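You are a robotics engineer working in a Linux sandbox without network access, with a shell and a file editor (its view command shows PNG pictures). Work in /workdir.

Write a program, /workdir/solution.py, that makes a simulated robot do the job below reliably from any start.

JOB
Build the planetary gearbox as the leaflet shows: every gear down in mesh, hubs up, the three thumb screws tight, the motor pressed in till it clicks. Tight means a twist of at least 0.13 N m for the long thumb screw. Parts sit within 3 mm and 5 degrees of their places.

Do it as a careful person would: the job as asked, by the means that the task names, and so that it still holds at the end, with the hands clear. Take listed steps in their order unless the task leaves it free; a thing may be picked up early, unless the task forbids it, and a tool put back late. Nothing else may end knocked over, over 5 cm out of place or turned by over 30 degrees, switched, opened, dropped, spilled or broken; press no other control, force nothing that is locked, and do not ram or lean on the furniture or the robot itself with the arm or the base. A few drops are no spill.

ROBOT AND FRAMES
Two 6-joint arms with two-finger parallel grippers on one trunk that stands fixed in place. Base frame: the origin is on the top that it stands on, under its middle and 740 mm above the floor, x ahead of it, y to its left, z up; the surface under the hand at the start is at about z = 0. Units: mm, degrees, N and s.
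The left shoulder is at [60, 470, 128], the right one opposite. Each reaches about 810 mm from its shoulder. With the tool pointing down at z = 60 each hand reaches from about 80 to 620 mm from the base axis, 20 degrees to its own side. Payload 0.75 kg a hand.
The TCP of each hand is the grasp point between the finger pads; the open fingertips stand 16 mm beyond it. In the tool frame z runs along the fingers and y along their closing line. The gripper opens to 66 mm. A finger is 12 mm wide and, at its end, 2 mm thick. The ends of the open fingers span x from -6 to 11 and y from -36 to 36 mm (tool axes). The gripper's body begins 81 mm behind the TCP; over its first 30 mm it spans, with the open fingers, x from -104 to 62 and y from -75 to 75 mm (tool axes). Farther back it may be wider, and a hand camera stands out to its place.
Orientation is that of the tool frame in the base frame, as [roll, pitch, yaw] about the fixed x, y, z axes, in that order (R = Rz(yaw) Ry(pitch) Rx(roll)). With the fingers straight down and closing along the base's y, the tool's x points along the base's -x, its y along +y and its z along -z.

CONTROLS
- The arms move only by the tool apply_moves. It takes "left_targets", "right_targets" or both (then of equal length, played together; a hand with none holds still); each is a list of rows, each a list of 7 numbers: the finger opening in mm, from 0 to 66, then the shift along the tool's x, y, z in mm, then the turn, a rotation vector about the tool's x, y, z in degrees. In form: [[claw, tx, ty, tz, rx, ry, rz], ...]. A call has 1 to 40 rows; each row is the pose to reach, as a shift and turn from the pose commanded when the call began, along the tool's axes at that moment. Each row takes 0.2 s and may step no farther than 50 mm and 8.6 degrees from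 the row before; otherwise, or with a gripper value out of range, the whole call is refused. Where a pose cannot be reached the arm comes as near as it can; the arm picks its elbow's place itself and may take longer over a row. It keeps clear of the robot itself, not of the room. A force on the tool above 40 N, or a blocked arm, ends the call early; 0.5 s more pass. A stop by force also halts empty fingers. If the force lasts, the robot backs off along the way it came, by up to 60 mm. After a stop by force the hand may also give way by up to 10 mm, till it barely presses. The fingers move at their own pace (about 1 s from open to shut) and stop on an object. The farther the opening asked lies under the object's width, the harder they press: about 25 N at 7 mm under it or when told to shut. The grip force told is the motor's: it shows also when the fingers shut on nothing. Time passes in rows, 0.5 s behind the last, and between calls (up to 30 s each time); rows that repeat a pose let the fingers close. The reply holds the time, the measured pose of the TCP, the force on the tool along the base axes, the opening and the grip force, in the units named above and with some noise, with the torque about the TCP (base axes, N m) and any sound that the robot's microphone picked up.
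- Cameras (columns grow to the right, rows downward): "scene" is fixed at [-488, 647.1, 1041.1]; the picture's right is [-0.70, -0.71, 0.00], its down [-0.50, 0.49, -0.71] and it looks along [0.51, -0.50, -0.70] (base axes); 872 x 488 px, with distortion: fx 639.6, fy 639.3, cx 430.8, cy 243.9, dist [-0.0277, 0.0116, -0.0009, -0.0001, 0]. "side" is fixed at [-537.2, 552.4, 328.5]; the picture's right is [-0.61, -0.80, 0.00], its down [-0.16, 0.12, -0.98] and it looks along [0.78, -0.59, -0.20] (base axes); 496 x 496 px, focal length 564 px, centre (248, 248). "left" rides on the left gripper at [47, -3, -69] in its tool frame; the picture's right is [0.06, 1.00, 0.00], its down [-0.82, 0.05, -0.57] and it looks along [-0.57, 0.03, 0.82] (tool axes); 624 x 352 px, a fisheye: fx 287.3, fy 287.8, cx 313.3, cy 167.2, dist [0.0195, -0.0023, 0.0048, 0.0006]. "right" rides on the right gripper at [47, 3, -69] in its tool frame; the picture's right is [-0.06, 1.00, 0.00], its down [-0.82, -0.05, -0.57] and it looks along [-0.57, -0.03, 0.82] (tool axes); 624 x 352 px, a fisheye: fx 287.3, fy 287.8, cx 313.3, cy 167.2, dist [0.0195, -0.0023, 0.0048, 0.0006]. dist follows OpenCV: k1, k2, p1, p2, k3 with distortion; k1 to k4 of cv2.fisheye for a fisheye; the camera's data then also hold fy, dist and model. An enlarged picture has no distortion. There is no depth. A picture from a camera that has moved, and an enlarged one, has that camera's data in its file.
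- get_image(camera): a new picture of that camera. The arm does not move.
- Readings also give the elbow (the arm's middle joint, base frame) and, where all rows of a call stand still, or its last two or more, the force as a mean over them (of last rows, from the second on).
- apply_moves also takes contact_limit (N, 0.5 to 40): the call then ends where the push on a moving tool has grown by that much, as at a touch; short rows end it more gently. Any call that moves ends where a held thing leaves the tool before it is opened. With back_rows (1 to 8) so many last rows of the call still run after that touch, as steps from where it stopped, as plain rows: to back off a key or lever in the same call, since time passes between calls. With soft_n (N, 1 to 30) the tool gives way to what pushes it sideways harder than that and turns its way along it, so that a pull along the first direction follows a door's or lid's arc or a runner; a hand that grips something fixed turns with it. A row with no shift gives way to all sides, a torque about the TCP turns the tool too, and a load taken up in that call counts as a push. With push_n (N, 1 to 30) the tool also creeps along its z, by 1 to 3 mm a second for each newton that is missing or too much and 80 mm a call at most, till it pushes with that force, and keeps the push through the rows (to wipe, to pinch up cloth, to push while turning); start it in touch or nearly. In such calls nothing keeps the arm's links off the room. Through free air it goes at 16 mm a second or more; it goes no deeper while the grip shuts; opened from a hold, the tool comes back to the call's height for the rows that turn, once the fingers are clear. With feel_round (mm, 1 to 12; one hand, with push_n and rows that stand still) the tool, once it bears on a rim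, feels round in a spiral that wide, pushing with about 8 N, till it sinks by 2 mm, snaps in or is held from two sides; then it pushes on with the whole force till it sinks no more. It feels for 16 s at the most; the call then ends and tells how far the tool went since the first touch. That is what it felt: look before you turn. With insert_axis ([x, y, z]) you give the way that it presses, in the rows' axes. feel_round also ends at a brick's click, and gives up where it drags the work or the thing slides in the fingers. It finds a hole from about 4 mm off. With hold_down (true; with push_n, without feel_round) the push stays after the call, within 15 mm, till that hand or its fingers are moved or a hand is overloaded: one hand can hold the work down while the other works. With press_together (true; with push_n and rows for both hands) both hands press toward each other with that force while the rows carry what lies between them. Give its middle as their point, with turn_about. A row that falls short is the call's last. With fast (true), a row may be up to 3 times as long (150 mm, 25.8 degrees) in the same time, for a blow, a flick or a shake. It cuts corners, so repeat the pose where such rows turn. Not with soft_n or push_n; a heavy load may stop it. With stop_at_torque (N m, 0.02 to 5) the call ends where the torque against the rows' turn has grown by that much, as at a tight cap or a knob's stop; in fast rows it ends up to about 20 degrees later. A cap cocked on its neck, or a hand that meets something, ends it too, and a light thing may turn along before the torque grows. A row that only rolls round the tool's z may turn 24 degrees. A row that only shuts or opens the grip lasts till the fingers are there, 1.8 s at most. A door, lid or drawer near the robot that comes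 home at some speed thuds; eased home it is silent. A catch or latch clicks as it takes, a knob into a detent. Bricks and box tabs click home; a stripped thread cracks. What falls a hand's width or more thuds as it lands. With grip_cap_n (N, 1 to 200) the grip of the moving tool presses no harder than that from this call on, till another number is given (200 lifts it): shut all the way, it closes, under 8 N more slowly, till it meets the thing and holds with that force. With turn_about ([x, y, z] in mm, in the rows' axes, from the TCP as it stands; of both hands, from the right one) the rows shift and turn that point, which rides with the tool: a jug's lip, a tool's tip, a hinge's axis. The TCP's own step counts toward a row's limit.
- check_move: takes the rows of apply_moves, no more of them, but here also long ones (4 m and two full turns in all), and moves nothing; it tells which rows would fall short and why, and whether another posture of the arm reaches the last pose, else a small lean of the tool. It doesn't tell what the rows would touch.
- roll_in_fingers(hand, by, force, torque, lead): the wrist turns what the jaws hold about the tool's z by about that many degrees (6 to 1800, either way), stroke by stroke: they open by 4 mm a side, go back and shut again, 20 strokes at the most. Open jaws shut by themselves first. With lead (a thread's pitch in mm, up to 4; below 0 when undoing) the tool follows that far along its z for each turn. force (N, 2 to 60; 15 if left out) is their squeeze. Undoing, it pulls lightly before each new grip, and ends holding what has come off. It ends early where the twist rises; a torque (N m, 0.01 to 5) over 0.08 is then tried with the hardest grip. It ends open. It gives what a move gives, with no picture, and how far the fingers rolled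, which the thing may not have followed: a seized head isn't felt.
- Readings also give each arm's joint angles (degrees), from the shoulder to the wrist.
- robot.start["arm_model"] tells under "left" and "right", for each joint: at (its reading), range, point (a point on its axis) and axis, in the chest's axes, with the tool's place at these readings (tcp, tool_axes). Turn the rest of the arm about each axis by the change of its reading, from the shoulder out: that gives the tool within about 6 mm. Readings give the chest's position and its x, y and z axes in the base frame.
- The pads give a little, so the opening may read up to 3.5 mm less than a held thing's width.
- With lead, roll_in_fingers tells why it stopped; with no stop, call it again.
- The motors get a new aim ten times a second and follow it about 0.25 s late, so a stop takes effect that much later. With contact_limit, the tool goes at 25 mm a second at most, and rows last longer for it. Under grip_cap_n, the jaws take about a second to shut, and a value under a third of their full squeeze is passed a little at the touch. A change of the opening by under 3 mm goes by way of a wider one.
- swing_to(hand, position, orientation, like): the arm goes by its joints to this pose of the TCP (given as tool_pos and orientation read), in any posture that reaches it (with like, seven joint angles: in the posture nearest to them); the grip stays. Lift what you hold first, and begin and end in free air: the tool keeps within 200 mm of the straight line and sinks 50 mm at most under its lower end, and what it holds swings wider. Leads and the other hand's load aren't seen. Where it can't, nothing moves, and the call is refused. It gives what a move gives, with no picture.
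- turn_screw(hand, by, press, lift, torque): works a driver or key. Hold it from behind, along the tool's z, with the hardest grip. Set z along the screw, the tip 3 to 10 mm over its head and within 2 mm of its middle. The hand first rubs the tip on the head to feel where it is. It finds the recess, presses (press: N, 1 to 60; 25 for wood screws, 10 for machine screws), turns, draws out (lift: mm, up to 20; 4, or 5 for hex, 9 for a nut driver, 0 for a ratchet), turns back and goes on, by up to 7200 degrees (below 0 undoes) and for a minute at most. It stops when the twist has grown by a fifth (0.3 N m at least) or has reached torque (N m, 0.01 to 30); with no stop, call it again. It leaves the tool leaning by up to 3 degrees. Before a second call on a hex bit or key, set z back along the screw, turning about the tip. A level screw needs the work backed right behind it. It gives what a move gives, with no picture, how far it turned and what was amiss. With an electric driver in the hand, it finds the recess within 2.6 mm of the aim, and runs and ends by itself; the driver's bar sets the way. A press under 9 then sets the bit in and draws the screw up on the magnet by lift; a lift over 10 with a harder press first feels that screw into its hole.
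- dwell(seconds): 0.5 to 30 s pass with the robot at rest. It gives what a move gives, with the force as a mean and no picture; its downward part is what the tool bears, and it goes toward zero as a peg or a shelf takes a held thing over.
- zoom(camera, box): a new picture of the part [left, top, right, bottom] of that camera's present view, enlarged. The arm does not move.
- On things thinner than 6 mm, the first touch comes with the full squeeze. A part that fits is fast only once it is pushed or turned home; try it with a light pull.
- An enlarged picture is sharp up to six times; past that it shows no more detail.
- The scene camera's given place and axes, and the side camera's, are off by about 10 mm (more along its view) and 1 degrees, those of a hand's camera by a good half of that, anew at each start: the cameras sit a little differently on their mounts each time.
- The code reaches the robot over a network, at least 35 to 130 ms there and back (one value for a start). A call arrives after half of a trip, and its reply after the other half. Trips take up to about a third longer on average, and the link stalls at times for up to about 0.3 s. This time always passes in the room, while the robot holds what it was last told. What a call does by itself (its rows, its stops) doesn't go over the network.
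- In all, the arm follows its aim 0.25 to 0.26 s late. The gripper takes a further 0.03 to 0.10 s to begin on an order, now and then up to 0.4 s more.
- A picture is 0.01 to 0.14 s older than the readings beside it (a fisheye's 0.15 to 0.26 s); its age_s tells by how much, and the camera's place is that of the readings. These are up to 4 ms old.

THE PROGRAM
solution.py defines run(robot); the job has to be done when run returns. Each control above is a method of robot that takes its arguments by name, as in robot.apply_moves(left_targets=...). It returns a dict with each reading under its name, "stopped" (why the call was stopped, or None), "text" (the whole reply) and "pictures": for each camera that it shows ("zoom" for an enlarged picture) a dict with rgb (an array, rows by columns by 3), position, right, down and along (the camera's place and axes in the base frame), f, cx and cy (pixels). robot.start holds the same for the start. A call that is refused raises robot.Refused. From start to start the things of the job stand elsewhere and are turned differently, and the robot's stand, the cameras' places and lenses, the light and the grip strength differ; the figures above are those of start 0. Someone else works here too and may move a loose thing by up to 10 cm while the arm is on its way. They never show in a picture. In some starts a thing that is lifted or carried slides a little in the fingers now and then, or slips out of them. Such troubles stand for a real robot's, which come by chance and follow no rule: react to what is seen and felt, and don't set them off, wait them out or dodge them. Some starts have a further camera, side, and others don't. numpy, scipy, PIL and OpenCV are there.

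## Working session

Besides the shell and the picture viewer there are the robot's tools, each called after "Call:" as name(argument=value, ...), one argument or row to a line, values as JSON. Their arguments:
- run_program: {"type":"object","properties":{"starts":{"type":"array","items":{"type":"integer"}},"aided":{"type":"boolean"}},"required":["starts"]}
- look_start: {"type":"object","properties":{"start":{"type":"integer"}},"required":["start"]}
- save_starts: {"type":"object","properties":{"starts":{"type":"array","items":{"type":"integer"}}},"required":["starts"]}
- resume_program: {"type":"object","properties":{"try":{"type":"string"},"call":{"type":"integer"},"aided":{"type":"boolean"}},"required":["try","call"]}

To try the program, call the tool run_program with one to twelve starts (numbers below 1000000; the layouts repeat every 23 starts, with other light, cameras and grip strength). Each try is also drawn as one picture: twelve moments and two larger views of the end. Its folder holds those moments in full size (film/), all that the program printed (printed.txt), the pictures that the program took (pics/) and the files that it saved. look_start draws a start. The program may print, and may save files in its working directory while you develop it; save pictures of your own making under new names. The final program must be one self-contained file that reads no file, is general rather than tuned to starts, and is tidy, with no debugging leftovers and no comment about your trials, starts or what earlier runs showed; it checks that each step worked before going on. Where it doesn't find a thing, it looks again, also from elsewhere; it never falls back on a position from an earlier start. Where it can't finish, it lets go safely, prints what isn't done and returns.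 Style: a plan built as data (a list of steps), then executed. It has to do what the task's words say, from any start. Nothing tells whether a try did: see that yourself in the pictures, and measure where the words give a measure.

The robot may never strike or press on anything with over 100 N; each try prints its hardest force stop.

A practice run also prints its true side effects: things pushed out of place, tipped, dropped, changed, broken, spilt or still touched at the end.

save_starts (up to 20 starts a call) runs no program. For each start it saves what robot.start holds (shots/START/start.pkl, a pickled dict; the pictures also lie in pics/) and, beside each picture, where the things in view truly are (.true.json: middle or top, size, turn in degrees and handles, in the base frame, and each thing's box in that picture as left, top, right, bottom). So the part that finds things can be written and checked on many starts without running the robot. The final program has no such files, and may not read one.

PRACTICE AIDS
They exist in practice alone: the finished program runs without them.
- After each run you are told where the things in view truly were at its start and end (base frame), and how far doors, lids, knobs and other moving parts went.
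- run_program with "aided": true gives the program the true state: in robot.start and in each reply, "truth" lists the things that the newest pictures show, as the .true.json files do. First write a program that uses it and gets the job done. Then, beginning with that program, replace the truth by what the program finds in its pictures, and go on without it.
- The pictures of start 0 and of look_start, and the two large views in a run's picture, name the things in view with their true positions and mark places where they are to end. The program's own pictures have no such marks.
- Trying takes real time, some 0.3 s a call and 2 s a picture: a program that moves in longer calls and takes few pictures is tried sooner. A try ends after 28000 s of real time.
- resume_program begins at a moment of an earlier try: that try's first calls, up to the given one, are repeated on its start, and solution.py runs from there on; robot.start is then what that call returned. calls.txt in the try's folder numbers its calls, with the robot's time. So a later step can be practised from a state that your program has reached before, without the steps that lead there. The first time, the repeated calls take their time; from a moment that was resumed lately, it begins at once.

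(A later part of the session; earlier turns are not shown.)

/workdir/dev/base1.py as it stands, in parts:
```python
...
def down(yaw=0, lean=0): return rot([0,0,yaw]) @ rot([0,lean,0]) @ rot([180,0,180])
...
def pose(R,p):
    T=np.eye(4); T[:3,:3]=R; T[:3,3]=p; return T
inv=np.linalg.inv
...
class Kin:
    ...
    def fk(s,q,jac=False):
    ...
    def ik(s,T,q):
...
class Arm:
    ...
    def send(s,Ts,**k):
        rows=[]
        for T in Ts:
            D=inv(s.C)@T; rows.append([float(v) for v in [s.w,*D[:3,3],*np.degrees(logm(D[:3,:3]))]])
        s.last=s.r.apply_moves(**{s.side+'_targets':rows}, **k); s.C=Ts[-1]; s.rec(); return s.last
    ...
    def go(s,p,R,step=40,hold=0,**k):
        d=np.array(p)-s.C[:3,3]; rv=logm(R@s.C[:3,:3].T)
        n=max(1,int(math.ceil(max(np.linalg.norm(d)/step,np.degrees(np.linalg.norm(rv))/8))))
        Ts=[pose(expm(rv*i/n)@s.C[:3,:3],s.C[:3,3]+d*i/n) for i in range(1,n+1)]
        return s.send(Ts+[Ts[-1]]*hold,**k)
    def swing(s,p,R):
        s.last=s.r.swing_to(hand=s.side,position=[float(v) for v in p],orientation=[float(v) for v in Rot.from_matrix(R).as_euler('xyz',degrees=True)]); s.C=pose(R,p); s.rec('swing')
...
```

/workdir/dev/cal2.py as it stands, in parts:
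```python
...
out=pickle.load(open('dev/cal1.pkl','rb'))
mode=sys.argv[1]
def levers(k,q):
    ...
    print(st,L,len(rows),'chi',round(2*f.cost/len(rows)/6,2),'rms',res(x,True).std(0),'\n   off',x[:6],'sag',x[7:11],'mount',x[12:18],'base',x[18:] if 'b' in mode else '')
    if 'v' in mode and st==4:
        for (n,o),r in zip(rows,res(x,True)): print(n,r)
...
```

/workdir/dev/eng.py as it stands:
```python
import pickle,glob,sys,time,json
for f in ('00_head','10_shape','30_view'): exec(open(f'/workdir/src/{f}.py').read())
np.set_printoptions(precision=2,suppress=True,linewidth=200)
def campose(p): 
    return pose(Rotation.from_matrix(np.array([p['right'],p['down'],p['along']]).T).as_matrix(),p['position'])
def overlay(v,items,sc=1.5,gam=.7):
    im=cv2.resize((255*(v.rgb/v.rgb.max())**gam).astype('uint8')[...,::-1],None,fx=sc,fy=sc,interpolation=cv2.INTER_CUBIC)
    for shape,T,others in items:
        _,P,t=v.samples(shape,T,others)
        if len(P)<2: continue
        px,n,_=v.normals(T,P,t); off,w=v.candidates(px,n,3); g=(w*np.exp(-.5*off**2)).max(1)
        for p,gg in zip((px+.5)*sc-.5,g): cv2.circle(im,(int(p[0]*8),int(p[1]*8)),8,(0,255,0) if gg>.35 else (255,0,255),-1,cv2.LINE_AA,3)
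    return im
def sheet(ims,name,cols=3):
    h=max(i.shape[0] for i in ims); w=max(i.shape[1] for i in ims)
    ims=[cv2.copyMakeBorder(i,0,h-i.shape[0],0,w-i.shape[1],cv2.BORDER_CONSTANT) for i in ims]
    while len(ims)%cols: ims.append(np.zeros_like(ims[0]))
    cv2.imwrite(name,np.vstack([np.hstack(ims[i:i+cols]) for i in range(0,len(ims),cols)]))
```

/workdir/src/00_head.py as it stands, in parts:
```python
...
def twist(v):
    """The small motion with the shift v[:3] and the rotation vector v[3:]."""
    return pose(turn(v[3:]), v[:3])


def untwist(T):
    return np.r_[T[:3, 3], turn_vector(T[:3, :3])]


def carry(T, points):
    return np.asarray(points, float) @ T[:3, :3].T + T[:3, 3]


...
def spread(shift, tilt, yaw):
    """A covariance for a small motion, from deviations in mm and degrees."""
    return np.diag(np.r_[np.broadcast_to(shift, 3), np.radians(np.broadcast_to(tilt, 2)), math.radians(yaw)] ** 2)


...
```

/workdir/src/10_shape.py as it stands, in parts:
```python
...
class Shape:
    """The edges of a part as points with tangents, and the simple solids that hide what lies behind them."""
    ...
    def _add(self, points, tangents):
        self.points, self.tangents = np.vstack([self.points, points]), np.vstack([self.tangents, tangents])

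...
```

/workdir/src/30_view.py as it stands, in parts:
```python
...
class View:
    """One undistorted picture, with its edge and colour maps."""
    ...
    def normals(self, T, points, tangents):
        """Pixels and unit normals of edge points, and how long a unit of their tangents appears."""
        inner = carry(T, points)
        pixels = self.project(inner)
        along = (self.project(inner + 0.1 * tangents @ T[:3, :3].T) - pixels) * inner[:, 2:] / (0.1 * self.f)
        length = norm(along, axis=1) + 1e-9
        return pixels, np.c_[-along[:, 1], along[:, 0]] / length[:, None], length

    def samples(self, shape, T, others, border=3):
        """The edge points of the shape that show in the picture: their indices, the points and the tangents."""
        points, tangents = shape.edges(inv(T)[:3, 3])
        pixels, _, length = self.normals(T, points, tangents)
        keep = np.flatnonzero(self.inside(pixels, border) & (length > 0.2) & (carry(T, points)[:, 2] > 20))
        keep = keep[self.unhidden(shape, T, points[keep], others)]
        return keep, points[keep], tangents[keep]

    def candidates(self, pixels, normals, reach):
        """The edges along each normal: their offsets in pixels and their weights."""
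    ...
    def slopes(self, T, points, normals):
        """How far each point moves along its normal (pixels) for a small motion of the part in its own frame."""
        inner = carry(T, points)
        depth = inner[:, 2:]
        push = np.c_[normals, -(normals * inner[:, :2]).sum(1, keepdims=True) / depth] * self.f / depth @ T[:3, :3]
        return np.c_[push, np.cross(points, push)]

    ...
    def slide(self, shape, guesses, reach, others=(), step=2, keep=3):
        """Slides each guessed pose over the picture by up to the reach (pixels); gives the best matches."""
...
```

View /workdir/view/m1.png

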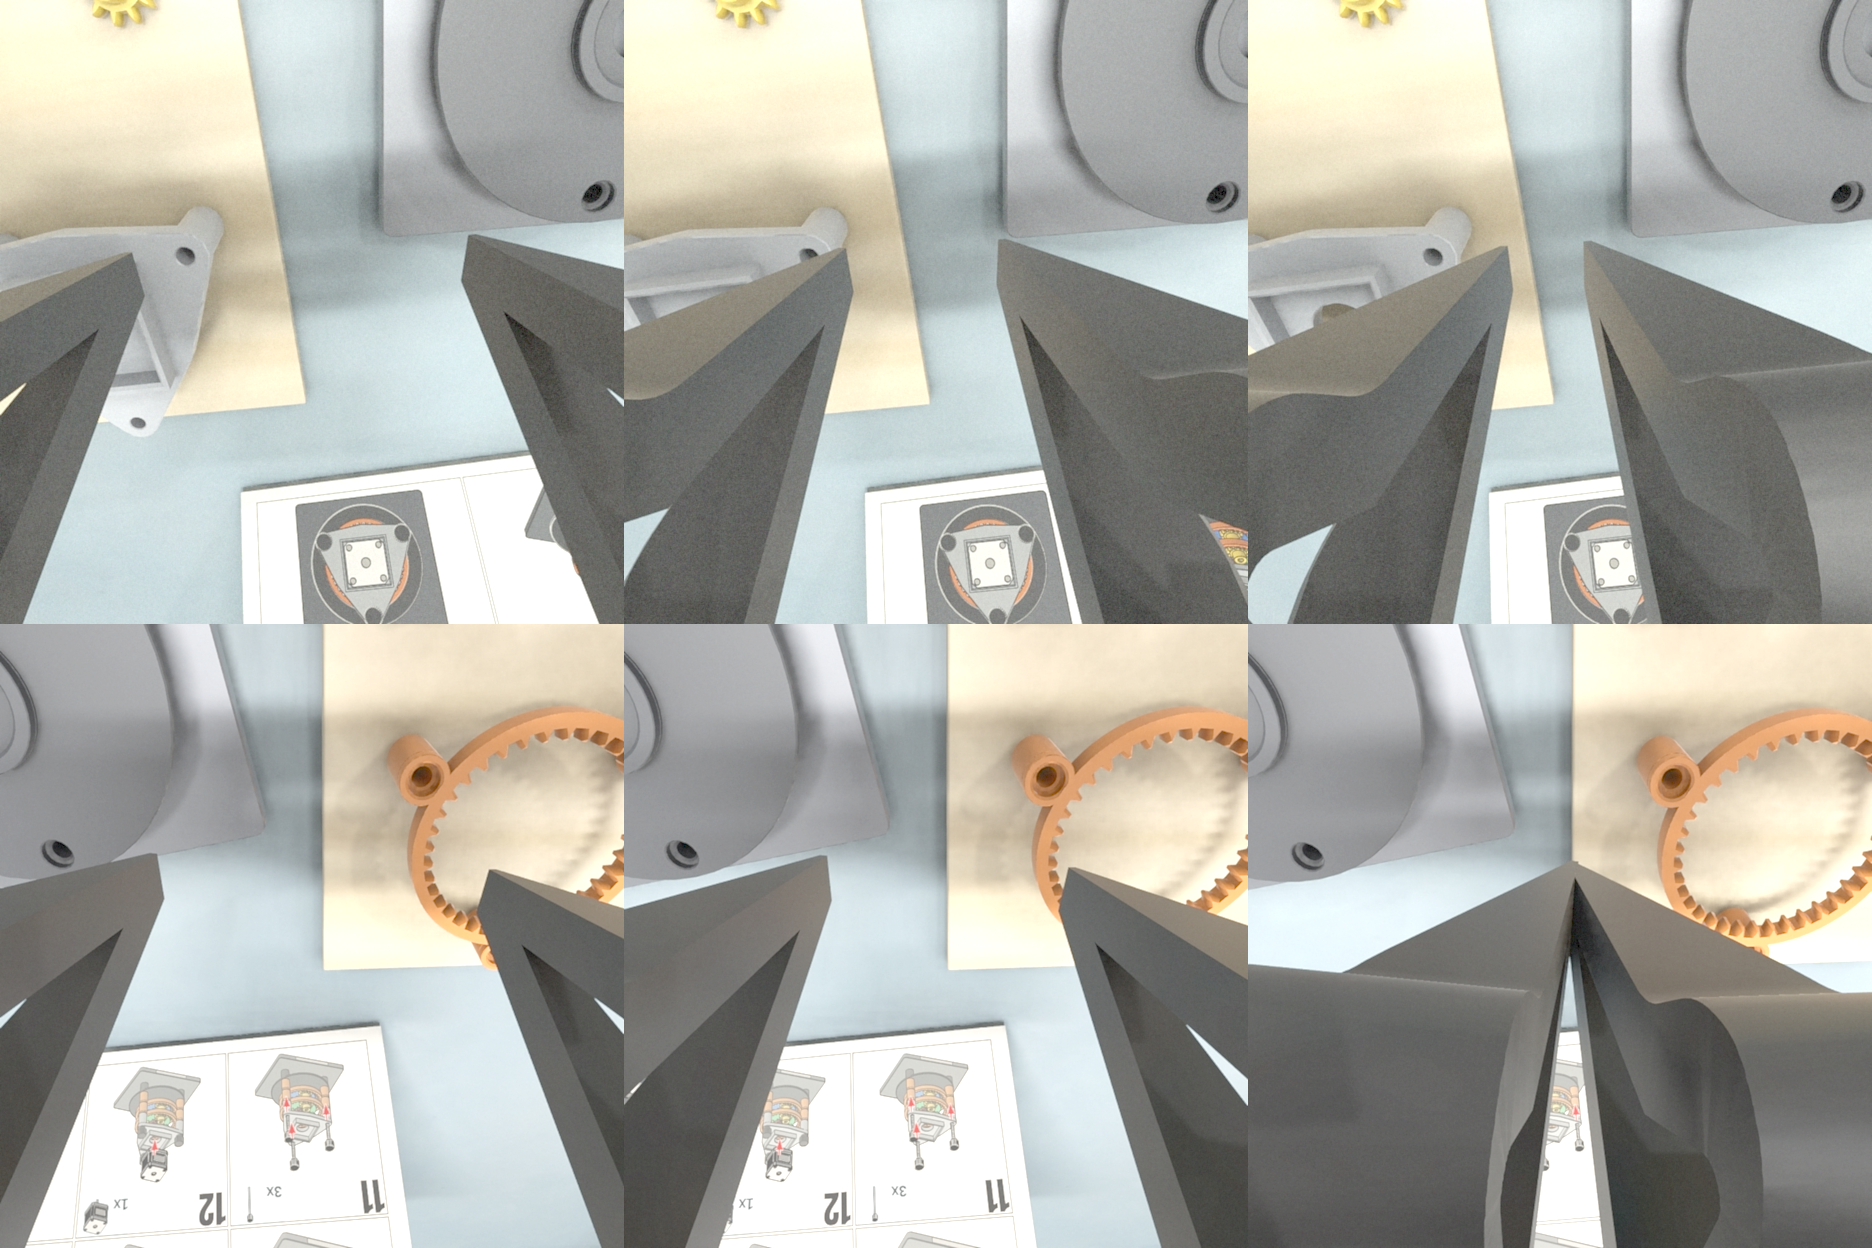

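```bash
cd /workdir; python3 - <<'E'
s=open('dev/cal2.py').read()
s=s.replace("    if 'v' in mode","    MM[st,L]=M@twist(np.r_[x[12:15],np.radians(x[15:18])]); M0[st,L]=M\n    if 'v' in mode").replace("mode=sys.argv[1]","mode=sys.argv[1]; MM={}; M0={}")+"\npickle.dump((MM,M0),open('dev/mounts.pkl','wb'))\n"
open('dev/cal2.py','w').write(s)
E
python3 dev/cal2.py s >/dev/null; cat > /tmp/t.py <<'E'
exec(open('/workdir/dev/eng.py').read())
from scipy.optimize import least_squares
MM,M0=pickle.load(open('dev/mounts.pkl','rb')); M=MM[4,'R']
P={w:pickle.load(open(f'runs/008_start4/fingerR{w}.pkl','rb')) for w in (66,30,15)}
print([p['width'] for p in P.values()])
obs={'A':[(66,-1,131,254),(66,1,468,236),(30,-1,222,249),(30,1,375,240),(15,-1,260,247),(15,1,336,242)],'B':[(66,-1,143,294),(66,1,462,281),(30,-1,229,291),(30,1,373,285),(15,-1,264,289),(15,1,336,286)],'C':[(66,-1,98,330),(66,1,505,313),(30,-1,200,325),(30,1,397,317),(15,-1,243,323),(15,1,352,318)]}
for n,o in obs.items():
    def r(x):
        out=[]
        for w,s,u,v in o:
            p=P[w]; c=carry(inv(M),[x[0],s*(p['width']/2+x[1])+x[3],x[2]]); out+=[c[0]/c[2]*p['f']+p['cx']-u,c[1]/c[2]*p['f']+p['cy']-v]
        return out
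    f=least_squares(r,[0,0,10,0]); print(n,f.x,f.fun)
E
python3 /tmp/t.py
```

```text
[66.1, 30.0, 14.8]
A [ 8.25  0.07 15.86 -0.93] [ 0.87 -0.24  0.74 -0.6  -0.54 -0.13 -0.32  0.52 -0.34 -0.21 -0.41  0.65]
B [-1.14  0.02 15.49 -1.07] [ 0.32  1.6  -0.06 -1.4  -0.71  0.34 -0.03 -0.93  0.51  0.52 -0.03 -0.07]
C [ 2.09  1.98 -2.07 -0.92] [ 0.06  0.44 -0.09 -1.64 -0.22  0.67 -0.09 -0.58  0.24  0.63  0.11  0.53]
```

```bash
cd /workdir; cat > dev/finger.py <<'E'
exec(open('/workdir/dev/eng.py').read())
from scipy.optimize import least_squares
MM,M0=pickle.load(open('dev/mounts.pkl','rb')); M=MM[4,'R']
P={w:pickle.load(open(f'runs/008_start4/fingerR{w}.pkl','rb')) for w in (66,30,15)}
# lines: start point, observed pixels on them
lines={'outer':([8.25,1.2,15.8],[(66,-1,0,298),(66,1,623,290),(30,-1,0,328),(30,1,623,320),(15,-1,0,354),(15,1,623,353)]),
'far':([-1.14,0,15.5],[(66,-1,22,623),(66,1,598,623),(30,-1,150,623),(30,1,476,623),(15,-1,206,623),(15,1,415,623)]),
'cutn':([2.09,1.98,-2.07],[(66,-1,0,402),(66,1,623,400),(30,-1,44,508)]),
'cutf':([2.09,1.98,-2.07],[(66,-1,0,563),(30,-1,122,623),(30,1,500,623),(15,-1,187,623),(15,1,435,623)])}
E=dict()
for n,(a,o) in lines.items():
    def r(x):
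        out=[]
        for w,s,u,v in o:
            p=P[w]; px=[]
            for t in (0,30):
                c=carry(inv(M),[a[0]+t*x[0],s*(p['width']/2+a[1]+t*x[1])-.95,a[2]-t]); px.append(c[:2]/c[2]*p['f']+[p['cx'],p['cy']])
            d=px[1]-px[0]; d/=norm(d); e=np.array([u,v])-px[0]; out.append(d[0]*e[1]-d[1]*e[0])
        return out
    f=least_squares(r,[.1,.2]); print(n,f.x,f.fun); E[n]=f.x
d=dict(xa=8.25,xb=-1.14,za=15.8,zb=15.5,ya=0,yb=0,t=1.2,ox=E['outer'][0],oy=E['outer'][1],fx=E['far'][0],fy=E['far'][1],cx=2.09,cy=1.98,cz=-2.07,nx=E['cutn'][0],ny=E['cutn'][1],gx=E['cutf'][0],gy=E['cutf'][1])
def fingers(d,w):
    s=Shape(1.0); pts=[];tan=[]
    for sg in (-1,1):
        m=np.array([1,sg,1]); o=np.array([0,sg*w/2,0])
        A=np.array([d['xa'],d['ya'],d['za']]);B=np.array([d['xb'],d['yb'],d['zb']]);O=A+[0,d['t'],0];C=np.array([d['cx'],d['cy'],d['cz']])
        for a,b,n in ((A,B,12),(A,O,2),(O,O+35*np.array([d['ox'],d['oy'],-1]),30),(B,B+45*np.array([d['fx'],d['fy'],-1]),35),(C,C+12*np.array([d['nx'],d['ny'],-1]),8),(C,C+20*np.array([d['gx'],d['gy'],-1]),10)):
            a,b=a*m+o,b*m+o; s._add(a+np.outer((np.arange(n)+.5)/n,b-a),np.tile((b-a)/norm(b-a),(n,1)))
    return s
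groups=[]
for st in (3,4,5,6):
    for L in 'LR':
        fs=[f'runs/008_start{st}/finger{L}{w}.pkl' for w in (30,48,66)]
        ps=[pickle.load(open(f,'rb')) for f in fs]; vs=[View(p) for p in ps]
        T=inv(MM[st,L]); s=fingers(d,ps[1]['width'])
        b=max([vs[1].fit(s,G,spread(5,1,1),reaches=(12,8,4,3)) for G in vs[1].slide(s,[T],60,step=2,keep=3)],key=lambda f:f.score)
        groups.append([st,L,[(v,p['width']) for v,p in zip(vs,ps)],b.T,T]); 
keys=[k for k in d]; n=len(keys)
for width in [4,3,3,2,2,1.5,1.5,1,1,1,.8,.8,.8]:
    H=np.zeros((n+6*len(groups),)*2); g=np.zeros(len(H)); H[:n,:n]=np.eye(n)/.3**2; sc=[]
    for j,G in enumerate(groups):
        T=G[3]; sl=slice(n+6*j,n+6*j+6); K=inv(spread([.7,.7,.5] if (G[0],G[1])!=(5,'L') else 5,[.1,.4],.6)); H[sl,sl]+=K; g[sl]-=K@untwist(inv(G[4])@T)
        for v,w in G[2]:
            s=fingers(d,w); idx,Pp,t=v.samples(s,T,()); px,nn,_=v.normals(T,Pp,t); off,wt=v.candidates(px,nn,9); J=v.slopes(T,Pp,nn)
            Jd=np.array([(((fingers({**d,k:d[k]+1e-5},w).points[idx]-Pp)/1e-5)*J[:,:3]).sum(1) for k in keys]).T
            near=wt*np.exp(-.5*(off/width)**2); tot=near.sum(1); tr_=1/(tot+.15)/width**2
            A=np.zeros((len(Pp),len(H))); A[:,:n]=Jd; A[:,sl]=J; H+=A.T@(A*(tr_*tot)[:,None]); g+=A.T@(tr_*(near*off).sum(1)); sc.append((wt*np.exp(-.5*off**2)).max(1).mean())
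    dx=np.linalg.solve(H,g)
    for i,k in enumerate(keys): d[k]+=dx[i]
    for j,G in enumerate(groups): G[3]=G[3]@twist(dx[n+6*j:n+6*j+6])
print({k:round(float(v),3) for k,v in d.items()}); print(np.array(sc))
for G in groups:
    e=untwist(inv(G[4])@G[3]); e0=untwist(inv(M0[G[0],G[1]])@inv(G[3])); print(G[0],G[1],e[:3],np.degrees(e[3:]),'mount',e0[:3],np.degrees(e0[3:]))
sheet([overlay(v,[(fingers(d,w),G[3],())],sc=1) for G in (groups[1],groups[2]) for v,w in G[2]],'view/m1.png')
E
python3 dev/finger.py
```

```text
outer [0.13 0.61] [ 0.09 16.87  9.05 -0.52  5.77  4.15]
far [-0.46  0.15] [ 5.02  4.23 -2.38 -6.94 -6.67 -1.32]
cutn [0.21 0.09] [0.63 0.87 0.23]
cutf [-0.5   0.17] [  5.61  -4.93  -6.93 -11.87  -4.66]
{'xa': 8.328, 'xb': -1.491, 'za': 16.216, 'zb': 15.876, 'ya': 0.05, 'yb': -0.076, 't': 1.72, 'ox': 0.198, 'oy': 0.444, 'fx': -0.364, 'fy': 0.102, 'cx': 2.021, 'cy': 1.884, 'cz': -1.336, 'nx': 0.184, 'ny': 0.108, 'gx': -0.36, 'gy': 0.1}
[0.85 0.87 0.87 0.79 0.85 0.86 0.81 0.8  0.82 0.78 0.77 0.81 0.8  0.83 0.83 0.77 0.77 0.77 0.85 0.86 0.86 0.78 0.77 0.77]
3 L [ 0.17 -0.04  0.85] [0.06 0.08 0.32] mount [-0.81  0.13 -0.97] [-0.28  0.67  0.84]
3 R [ 0.   -0.69  0.04] [-0.1  -0.02 -0.37] mount [3.79 3.8  9.48] [ 0.13 -0.53 -0.2 ]
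4 L [ 0.53 -0.23  1.29] [ 0.14 -0.13  0.36] mount [-0.26  6.28 -4.2 ] [ 0.61  0.36 -0.53]
4 R [ 0.12 -1.07 -0.1 ] [ 0.02 -0.02  0.23] mount [3.16 0.68 2.79] [ 0.28 -0.4  -0.37]
5 L [-0.22 -0.66 -0.39] [-0.03  0.2   0.46] mount [-6.99  5.9   9.36] [ 0.04  0.58 -0.08]
5 R [-0.9   0.08 -0.59] [-0.03  0.02  0.17] mount [-4.51  5.29  4.88] [-0.22 -0.07 -0.32]
6 L [ 0.07 -0.55 -0.5 ] [ 0.11 -0.13 -0.4 ] mount [-1.68  1.83  1.51] [ 0.1  -0.31  0.59]
6 R [ 0.01 -0.69 -0.97] [ 0.08  0.01 -0.29] mount [ 6.58 -1.    1.89] [ 0.11 -0.12  0.08]
```

View /workdir/view/m1.png

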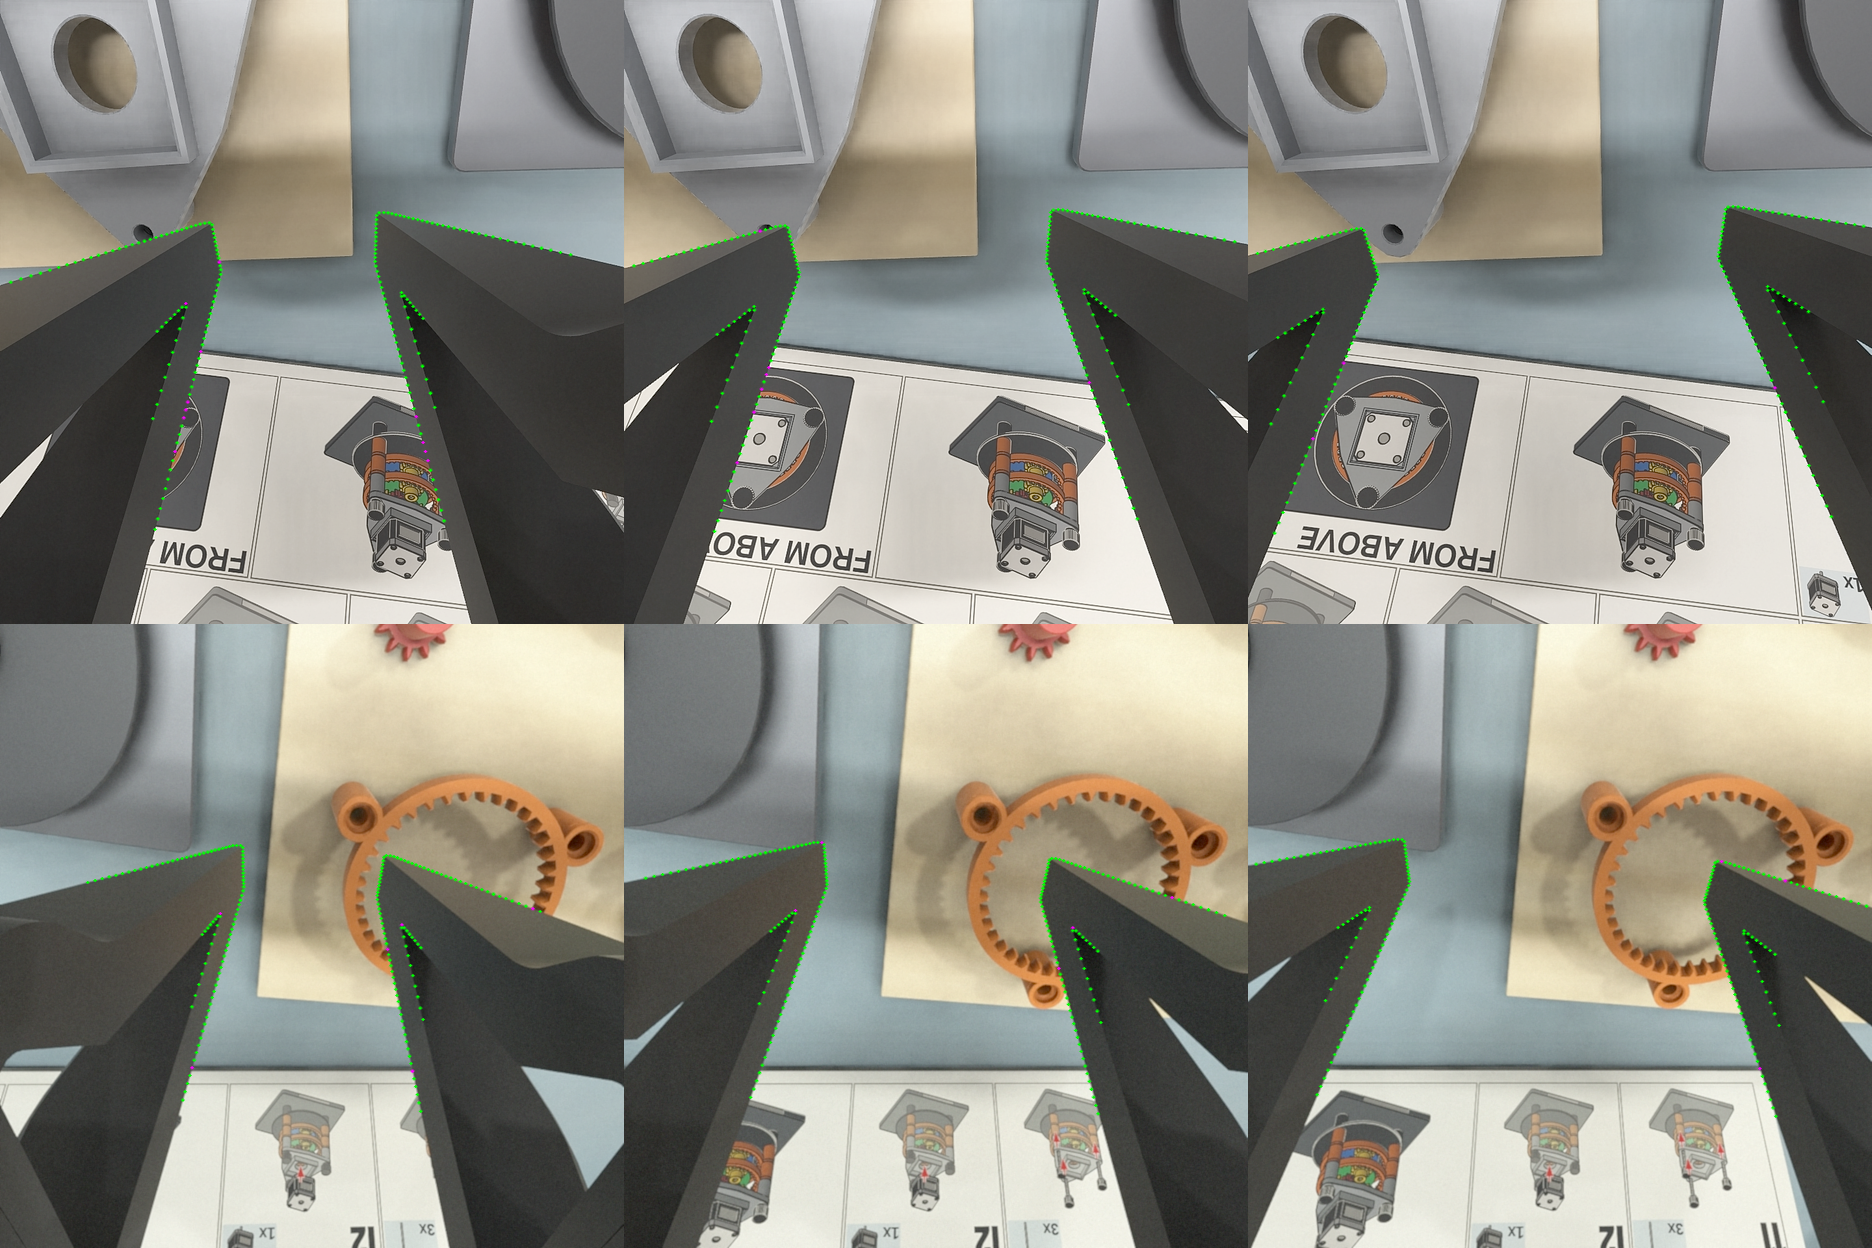

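```bash
cd /workdir; python3 - <<'E'
import cv2,numpy as np
ims=[]
for f,box in (('runs/007_start1/h_screw0.png',(190,230,420,520)),('runs/007_start2/h_screw0.png',None),('runs/007_start1/sd_screw.png',(300,100,496,300)),('runs/007_start2/sd_green.png',None),('runs/007_start2/sd_motor.png',None),('runs/007_start2/sd_ring.png',None)):
    im=cv2.imread(f)
    if box: im=im[box[1]:box[3],box[0]:box[2]]
    s=600/max(im.shape[:2]); im=cv2.resize(im,None,fx=s,fy=s,interpolation=cv2.INTER_CUBIC); im=cv2.copyMakeBorder(im,0,600-im.shape[0],0,600-im.shape[1],0)
    ims.append((255*(im/230).clip(0,1)**.6).astype('uint8'))
cv2.imwrite('view/m1.png',np.vstack([np.hstack(ims[:3]),np.hstack(ims[3:])]))
E
```

```text
(no output)
```

View /workdir/view/m1.png

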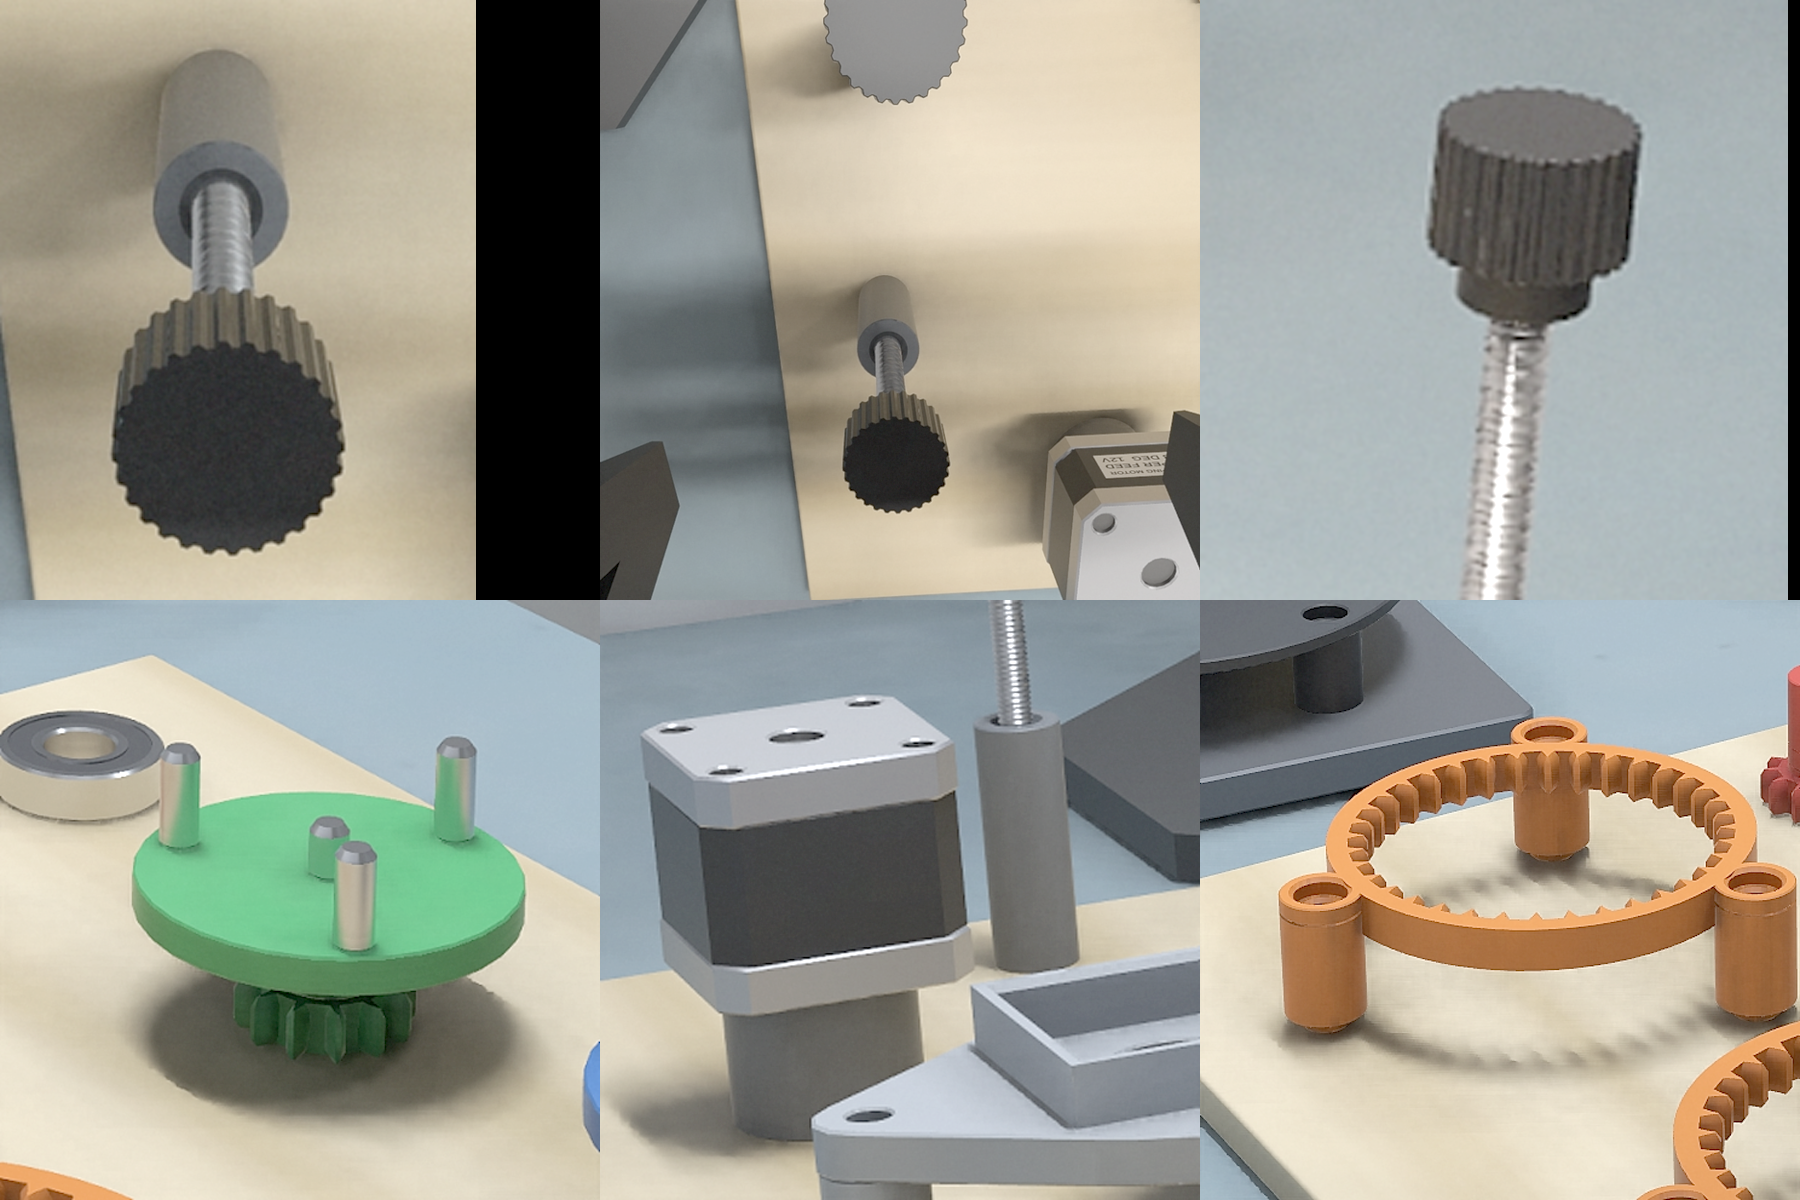

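```bash
cd /workdir; cat dev/base1.py > solution.py; cat >> solution.py <<'E'

H=np.radians([.14,.75,.3,.08,.2,.15])
def path(a,pts,bias,ff,hold=2):
    q=a.k.ik(pts[0],a.qr); out=[]; d=np.zeros(6)
    for T in pts[1:]:
        n=a.k.ik(T,q); dq=n-q; d=np.where(np.abs(dq)>np.radians(.02),np.sign(dq),d); q=n
        out.append(a.k.fk(q+bias+ff*H*d))
    a.send(out+[out[-1]]*hold); return q
def run(robot):
    rng=np.random.default_rng(1)
    a=Arm(robot,'left'); b=Arm(robot,'right'); res=[]
    b.go([330,-400,240],down())
    a.swing([180,250,240],down())
    for P in ([170,0,100],[170,0,230],[60,300,100]):
      for name,ff,ups,side in (('A',0,[16,16,12,8,4,0],4),('B',1,[8,8,6,4,2,0],2),('C',0,[24,24,20,16,12,9,6,4,2,0],0),('D',1,[12,12,10,8,6,4,2,0],0),('E',0,[24,24,20,16,12,9,6,4,2,0],5)):
        a.go(np.array(P)+[0,0,30],down()); bias=np.zeros(6)
        for i in range(7):
            if i%2==0 or i==1: G=pose(down(),np.array(P)+rng.uniform(-.7,.7,3))
            tang=np.cross([0,0,1],np.array(P)-[60,470,0]); tang/=np.linalg.norm(tang)
            pts=[a.T]+[pose(G[:3,:3],G[:3,3]+[0,0,u]+tang*side*min(1,max(0,(u/ups[0]-.4)/.6))) for u in ups]
            q=path(a,pts,bias,ff); e=inv(G)@a.T; used=bias.copy(); bias+=(q-a.q)*(1 if i<1 else .7)
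            r=dict(P=P,name=name,i=i,e=e[:3,3].copy(),tip=(e@[0,0,100,1])[:3]-[0,0,100],bias=used)
            if i>=2:
                Gs=[pose(G[:3,:3],G[:3,3]-[0,0,u]) for u in (0,1.5,3,4.5)]
                last=a.k.ik(a.C,a.qr)-q
                Ts=[a.k.fk(a.k.ik(T,q)+last) for T in Gs[1:]]; a.send(Ts+Ts[-1:]); e2=inv(Gs[-1])@a.T
                r.update(e2=e2[:3,3].copy(),tip2=(e2@[0,0,100,1])[:3]-[0,0,100])
            res.append(r)
    pickle.dump(res,open('res.pkl','wb'))
E
cat > dev/an5.py <<'E'
import pickle,numpy as np,glob,sys
np.set_printoptions(precision=2,suppress=True,linewidth=200)
R=[r for f in glob.glob(sys.argv[1]+'*/res.pkl') for r in pickle.load(open(f,'rb'))]
rms=lambda x:np.sqrt(np.mean(np.square(x),0))
for P in sorted({tuple(r['P']) for r in R}):
    for n in sorted({r['name'] for r in R}):
        s=[r for r in R if tuple(r['P'])==P and r['name']==n]; l=[r for r in s if r['i']>=2]
        print(P,n,'first',rms([r['e'] for r in s if r['i']==0]),'second',rms([r['e'] for r in s if r['i']==1]),'later',rms([r['e'] for r in l]),rms([r['tip'][:2] for r in l]),'drift',rms([r['e2']-r['e'] for r in l]),rms([(r['tip2']-r['tip'])[:2] for r in l]),'mean',np.mean([r['e2']-r['e'] for r in l],0))
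E
```

```text
(no output)
```

Call:
run_program(
  starts=[1,4,7],
  aided=true,
)

```text
start 1: the program crashed; ended at 6 s after 3 calls; force stops 0; side effects: none; picture: runs/009_start1/film.png
truly, at the start (base frame, mm): gearbox stand middle [164.0, 3.0, 20.0], turned -99.0 degrees; wide ball bearing middle [75.0, 140.0, 13.0], turned -90.0 degrees; blue planet carrier middle [95.0, 330.0, 33.0], turned -90.0 degrees; green planet carrier middle [95.0, 230.0, 29.0], turned -90.0 degrees; orange ring gear middle [230.0, 308.0, 23.0], turned -90.0 degrees; yellow planet gear middle [123.0, -132.0, 18.0], turned -90.0 degrees; yellow planet gear middle [123.0, -192.0, 18.0], turned -83.0 degrees; yellow planet gear middle [123.0, -252.0, 18.0], turned -76.0 degrees; orange ring gear middle [230.0, 172.0, 23.0], turned -90.0 degrees; yellow planet gear middle [63.0, -132.0, 18.0], turned -90.0 degrees; yellow planet gear middle [63.0, -192.0, 18.0], turned -83.0 degrees; yellow planet gear middle [63.0, -252.0, 18.0], turned -76.0 degrees; red sun gear middle [137.0, 140.0, 24.0], turned -90.0 degrees; grey gearbox lid middle [237.0, -168.0, 32.0], turned -90.0 degrees; long thumb screw middle [195.0, -348.0, 63.0], turned -90.0 degrees; long thumb screw middle [133.0, -348.0, 63.0], turned -90.0 degrees
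truly, at the end (base frame, mm): gearbox stand middle [164.0, 3.0, 20.0], turned -99.0 degrees; wide ball bearing middle [75.0, 140.0, 13.0], turned -90.0 degrees; blue planet carrier middle [95.0, 330.0, 33.0], turned -90.0 degrees; green planet carrier middle [95.0, 230.0, 29.0], turned -90.0 degrees; orange ring gear middle [230.0, 308.0, 23.0], turned -90.0 degrees; yellow planet gear middle [123.0, -132.0, 18.0], turned -90.0 degrees; yellow planet gear middle [123.0, -192.0, 18.0], turned -83.0 degrees; yellow planet gear middle [123.0, -252.0, 18.0], turned -76.0 degrees; orange ring gear middle [230.0, 172.0, 23.0], turned -90.0 degrees; yellow planet gear middle [63.0, -132.0, 18.0], turned -90.0 degrees; yellow planet gear middle [63.0, -192.0, 18.0], turned -83.0 degrees; yellow planet gear middle [63.0, -252.0, 18.0], turned -76.0 degrees; red sun gear middle [137.0, 140.0, 24.0], turned -90.0 degrees; grey gearbox lid middle [237.0, -168.0, 32.0], turned -90.0 degrees; long thumb screw middle [195.0, -348.0, 63.0], turned -90.0 degrees; long thumb screw middle [133.0, -348.0, 63.0], turned -90.0 degrees
Traceback (most recent call last):
  File "solution.py", line 114, in run
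    tang=np.cross([0,0,1],np.array(P)-[60,470,0]); tang/=np.linalg.norm(tang)
                                                   ^^^^^^^^^^^^^^^^^^^^^^^^^^
numpy._core._exceptions._UFuncOutputCastingError: Cannot cast ufunc 'divide' output from dtype('float64') to dtype('int64') with casting rule 'same_kind'

start 4: the program crashed; ended at 5 s after 3 calls; force stops 0; side effects: none; picture: runs/009_start4/film.png
truly, at the start (base frame, mm): gearbox stand middle [160.0, 0.0, 20.0], turned -92.0 degrees; wide ball bearing middle [75.0, 140.0, 13.0], turned -90.0 degrees; blue planet carrier middle [95.0, 330.0, 33.0], turned -90.0 degrees; green planet carrier middle [95.0, 230.0, 29.0], turned -90.0 degrees; orange ring gear middle [230.0, 308.0, 23.0], turned -90.0 degrees; yellow planet gear middle [128.0, -151.0, 18.0], turned -89.0 degrees; yellow planet gear middle [129.0, -211.0, 18.0], turned -82.0 degrees; yellow planet gear middle [132.0, -269.0, 18.0], turned -75.0 degrees; orange ring gear middle [230.0, 172.0, 23.0], turned -90.0 degrees; yellow planet gear middle [67.0, -153.0, 18.0], turned -88.0 degrees; yellow planet gear middle [69.0, -213.0, 18.0], turned -81.0 degrees; yellow planet gear middle [71.0, -271.0, 18.0], turned -75.0 degrees; red sun gear middle [137.0, 140.0, 24.0], turned -90.0 degrees; grey gearbox lid middle [244.0, -183.0, 32.0], turned -89.0 degrees; long thumb screw middle [207.0, -363.0, 63.0], turned -89.0 degrees; long thumb screw middle [145.0, -362.0, 63.0], turned -91.0 degrees
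truly, at the end (base frame, mm): gearbox stand middle [160.0, 0.0, 20.0], turned -92.0 degrees; wide ball bearing middle [75.0, 140.0, 13.0], turned -90.0 degrees; blue planet carrier middle [95.0, 330.0, 33.0], turned -90.0 degrees; green planet carrier middle [95.0, 230.0, 29.0], turned -90.0 degrees; orange ring gear middle [230.0, 308.0, 23.0], turned -90.0 degrees; yellow planet gear middle [128.0, -151.0, 18.0], turned -89.0 degrees; yellow planet gear middle [129.0, -211.0, 18.0], turned -82.0 degrees; yellow planet gear middle [132.0, -269.0, 18.0], turned -75.0 degrees; orange ring gear middle [230.0, 172.0, 23.0], turned -90.0 degrees; yellow planet gear middle [67.0, -153.0, 18.0], turned -88.0 degrees; yellow planet gear middle [69.0, -213.0, 18.0], turned -81.0 degrees; yellow planet gear middle [71.0, -271.0, 18.0], turned -75.0 degrees; red sun gear middle [137.0, 140.0, 24.0], turned -90.0 degrees; grey gearbox lid middle [244.0, -183.0, 32.0], turned -89.0 degrees; long thumb screw middle [207.0, -363.0, 63.0], turned -89.0 degrees; long thumb screw middle [145.0, -362.0, 63.0], turned -91.0 degrees
Traceback (most recent call last):
  File "solution.py", line 114, in run
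    tang=np.cross([0,0,1],np.array(P)-[60,470,0]); tang/=np.linalg.norm(tang)
                                                   ^^^^^^^^^^^^^^^^^^^^^^^^^^
numpy._core._exceptions._UFuncOutputCastingError: Cannot cast ufunc 'divide' output from dtype('float64') to dtype('int64') with casting rule 'same_kind'

start 7: the program crashed; ended at 5 s after 3 calls; force stops 0; side effects: none; picture: runs/009_start7/film.png
truly, at the start (base frame, mm): gearbox stand middle [133.0, -7.0, 20.0], turned -88.0 degrees; wide ball bearing middle [25.0, 140.0, 13.0], turned -90.0 degrees; blue planet carrier middle [45.0, 330.0, 33.0], turned -90.0 degrees; green planet carrier middle [45.0, 230.0, 29.0], turned -90.0 degrees; orange ring gear middle [180.0, 308.0, 23.0], turned -90.0 degrees; yellow planet gear middle [75.0, -129.0, 18.0], turned -91.0 degrees; yellow planet gear middle [74.0, -189.0, 18.0], turned -84.0 degrees; yellow planet gear middle [73.0, -249.0, 18.0], turned -77.0 degrees; orange ring gear middle [180.0, 172.0, 23.0], turned -90.0 degrees; yellow planet gear middle [15.0, -127.0, 18.0], turned -91.0 degrees; yellow planet gear middle [14.0, -187.0, 18.0], turned -84.0 degrees; yellow planet gear middle [13.0, -247.0, 18.0], turned -77.0 degrees; red sun gear middle [87.0, 140.0, 24.0], turned -90.0 degrees; grey gearbox lid middle [188.0, -167.0, 32.0], turned -91.0 degrees; long thumb screw middle [142.0, -346.0, 63.0], turned -91.0 degrees; long thumb screw middle [80.0, -345.0, 63.0], turned -91.0 degrees
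truly, at the end (base frame, mm): gearbox stand middle [133.0, -7.0, 20.0], turned -88.0 degrees; wide ball bearing middle [25.0, 140.0, 13.0], turned -90.0 degrees; blue planet carrier middle [45.0, 330.0, 33.0], turned -90.0 degrees; green planet carrier middle [45.0, 230.0, 29.0], turned -90.0 degrees; orange ring gear middle [180.0, 308.0, 23.0], turned -90.0 degrees; yellow planet gear middle [75.0, -129.0, 18.0], turned -91.0 degrees; yellow planet gear middle [74.0, -189.0, 18.0], turned -84.0 degrees; yellow planet gear middle [73.0, -249.0, 18.0], turned -77.0 degrees; orange ring gear middle [180.0, 172.0, 23.0], turned -90.0 degrees; yellow planet gear middle [15.0, -127.0, 18.0], turned -91.0 degrees; yellow planet gear middle [14.0, -187.0, 18.0], turned -84.0 degrees; yellow planet gear middle [13.0, -247.0, 18.0], turned -77.0 degrees; red sun gear middle [87.0, 140.0, 24.0], turned -90.0 degrees; grey gearbox lid middle [188.0, -167.0, 32.0], turned -91.0 degrees; long thumb screw middle [142.0, -346.0, 63.0], turned -91.0 degrees; long thumb screw middle [80.0, -345.0, 63.0], turned -91.0 degrees
Traceback (most recent call last):
  File "solution.py", line 114, in run
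    tang=np.cross([0,0,1],np.array(P)-[60,470,0]); tang/=np.linalg.norm(tang)
                                                   ^^^^^^^^^^^^^^^^^^^^^^^^^^
numpy._core._exceptions._UFuncOutputCastingError: Cannot cast ufunc 'divide' output from dtype('float64') to dtype('int64') with casting rule 'same_kind'
```

```bash
cd /workdir; python3 dev/an5.py runs/009
```

```text
(no output)
```

```bash
cd /workdir; sed -i 's/np.array(P)-\[60,470,0\])/np.array(P)-[60.,470,0])/' solution.py; cat > dev/mock.py <<'E'
"""Kinematic stand-in, only to catch typos before a real try."""
import pickle,runpy,sys,numpy as np,os
from scipy.spatial.transform import Rotation as R
class Robot:
    class Refused(Exception): pass
    def __init__(s): s.start=pickle.load(open('/workdir/shots/0/start.pkl','rb')); s.s=dict(s.start)
    def apply_moves(s,**k):
        for side in ('left','right'):
            if side+'_targets' in k:
                rows=np.array(k[side+'_targets']); d=np.diff(np.vstack([np.zeros(7),rows])[:,1:],axis=0)
                assert len(rows)<=40 and np.linalg.norm(d[:,:3],axis=1).max()<50 and np.linalg.norm(d[:,3:],axis=1).max()<8.6
                r=rows[-1]; Q=R.from_euler('xyz',s.s[side+'_orientation'],degrees=True)
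                s.s[side+'_tool_pos']=list(s.s[side+'_tool_pos']+Q.apply(r[1:4])); s.s[side+'_orientation']=list((Q*R.from_rotvec(r[4:],degrees=True)).as_euler('xyz',degrees=True))
        return dict(s.s)
    def swing_to(s,hand,position,orientation,**k): s.s[hand+'_tool_pos']=position; s.s[hand+'_orientation']=orientation; return dict(s.s)
os.chdir('/tmp'); runpy.run_path('/workdir/solution.py')['run'](Robot()); print('ok')
E
python3 dev/mock.py
```

```text
ok
```

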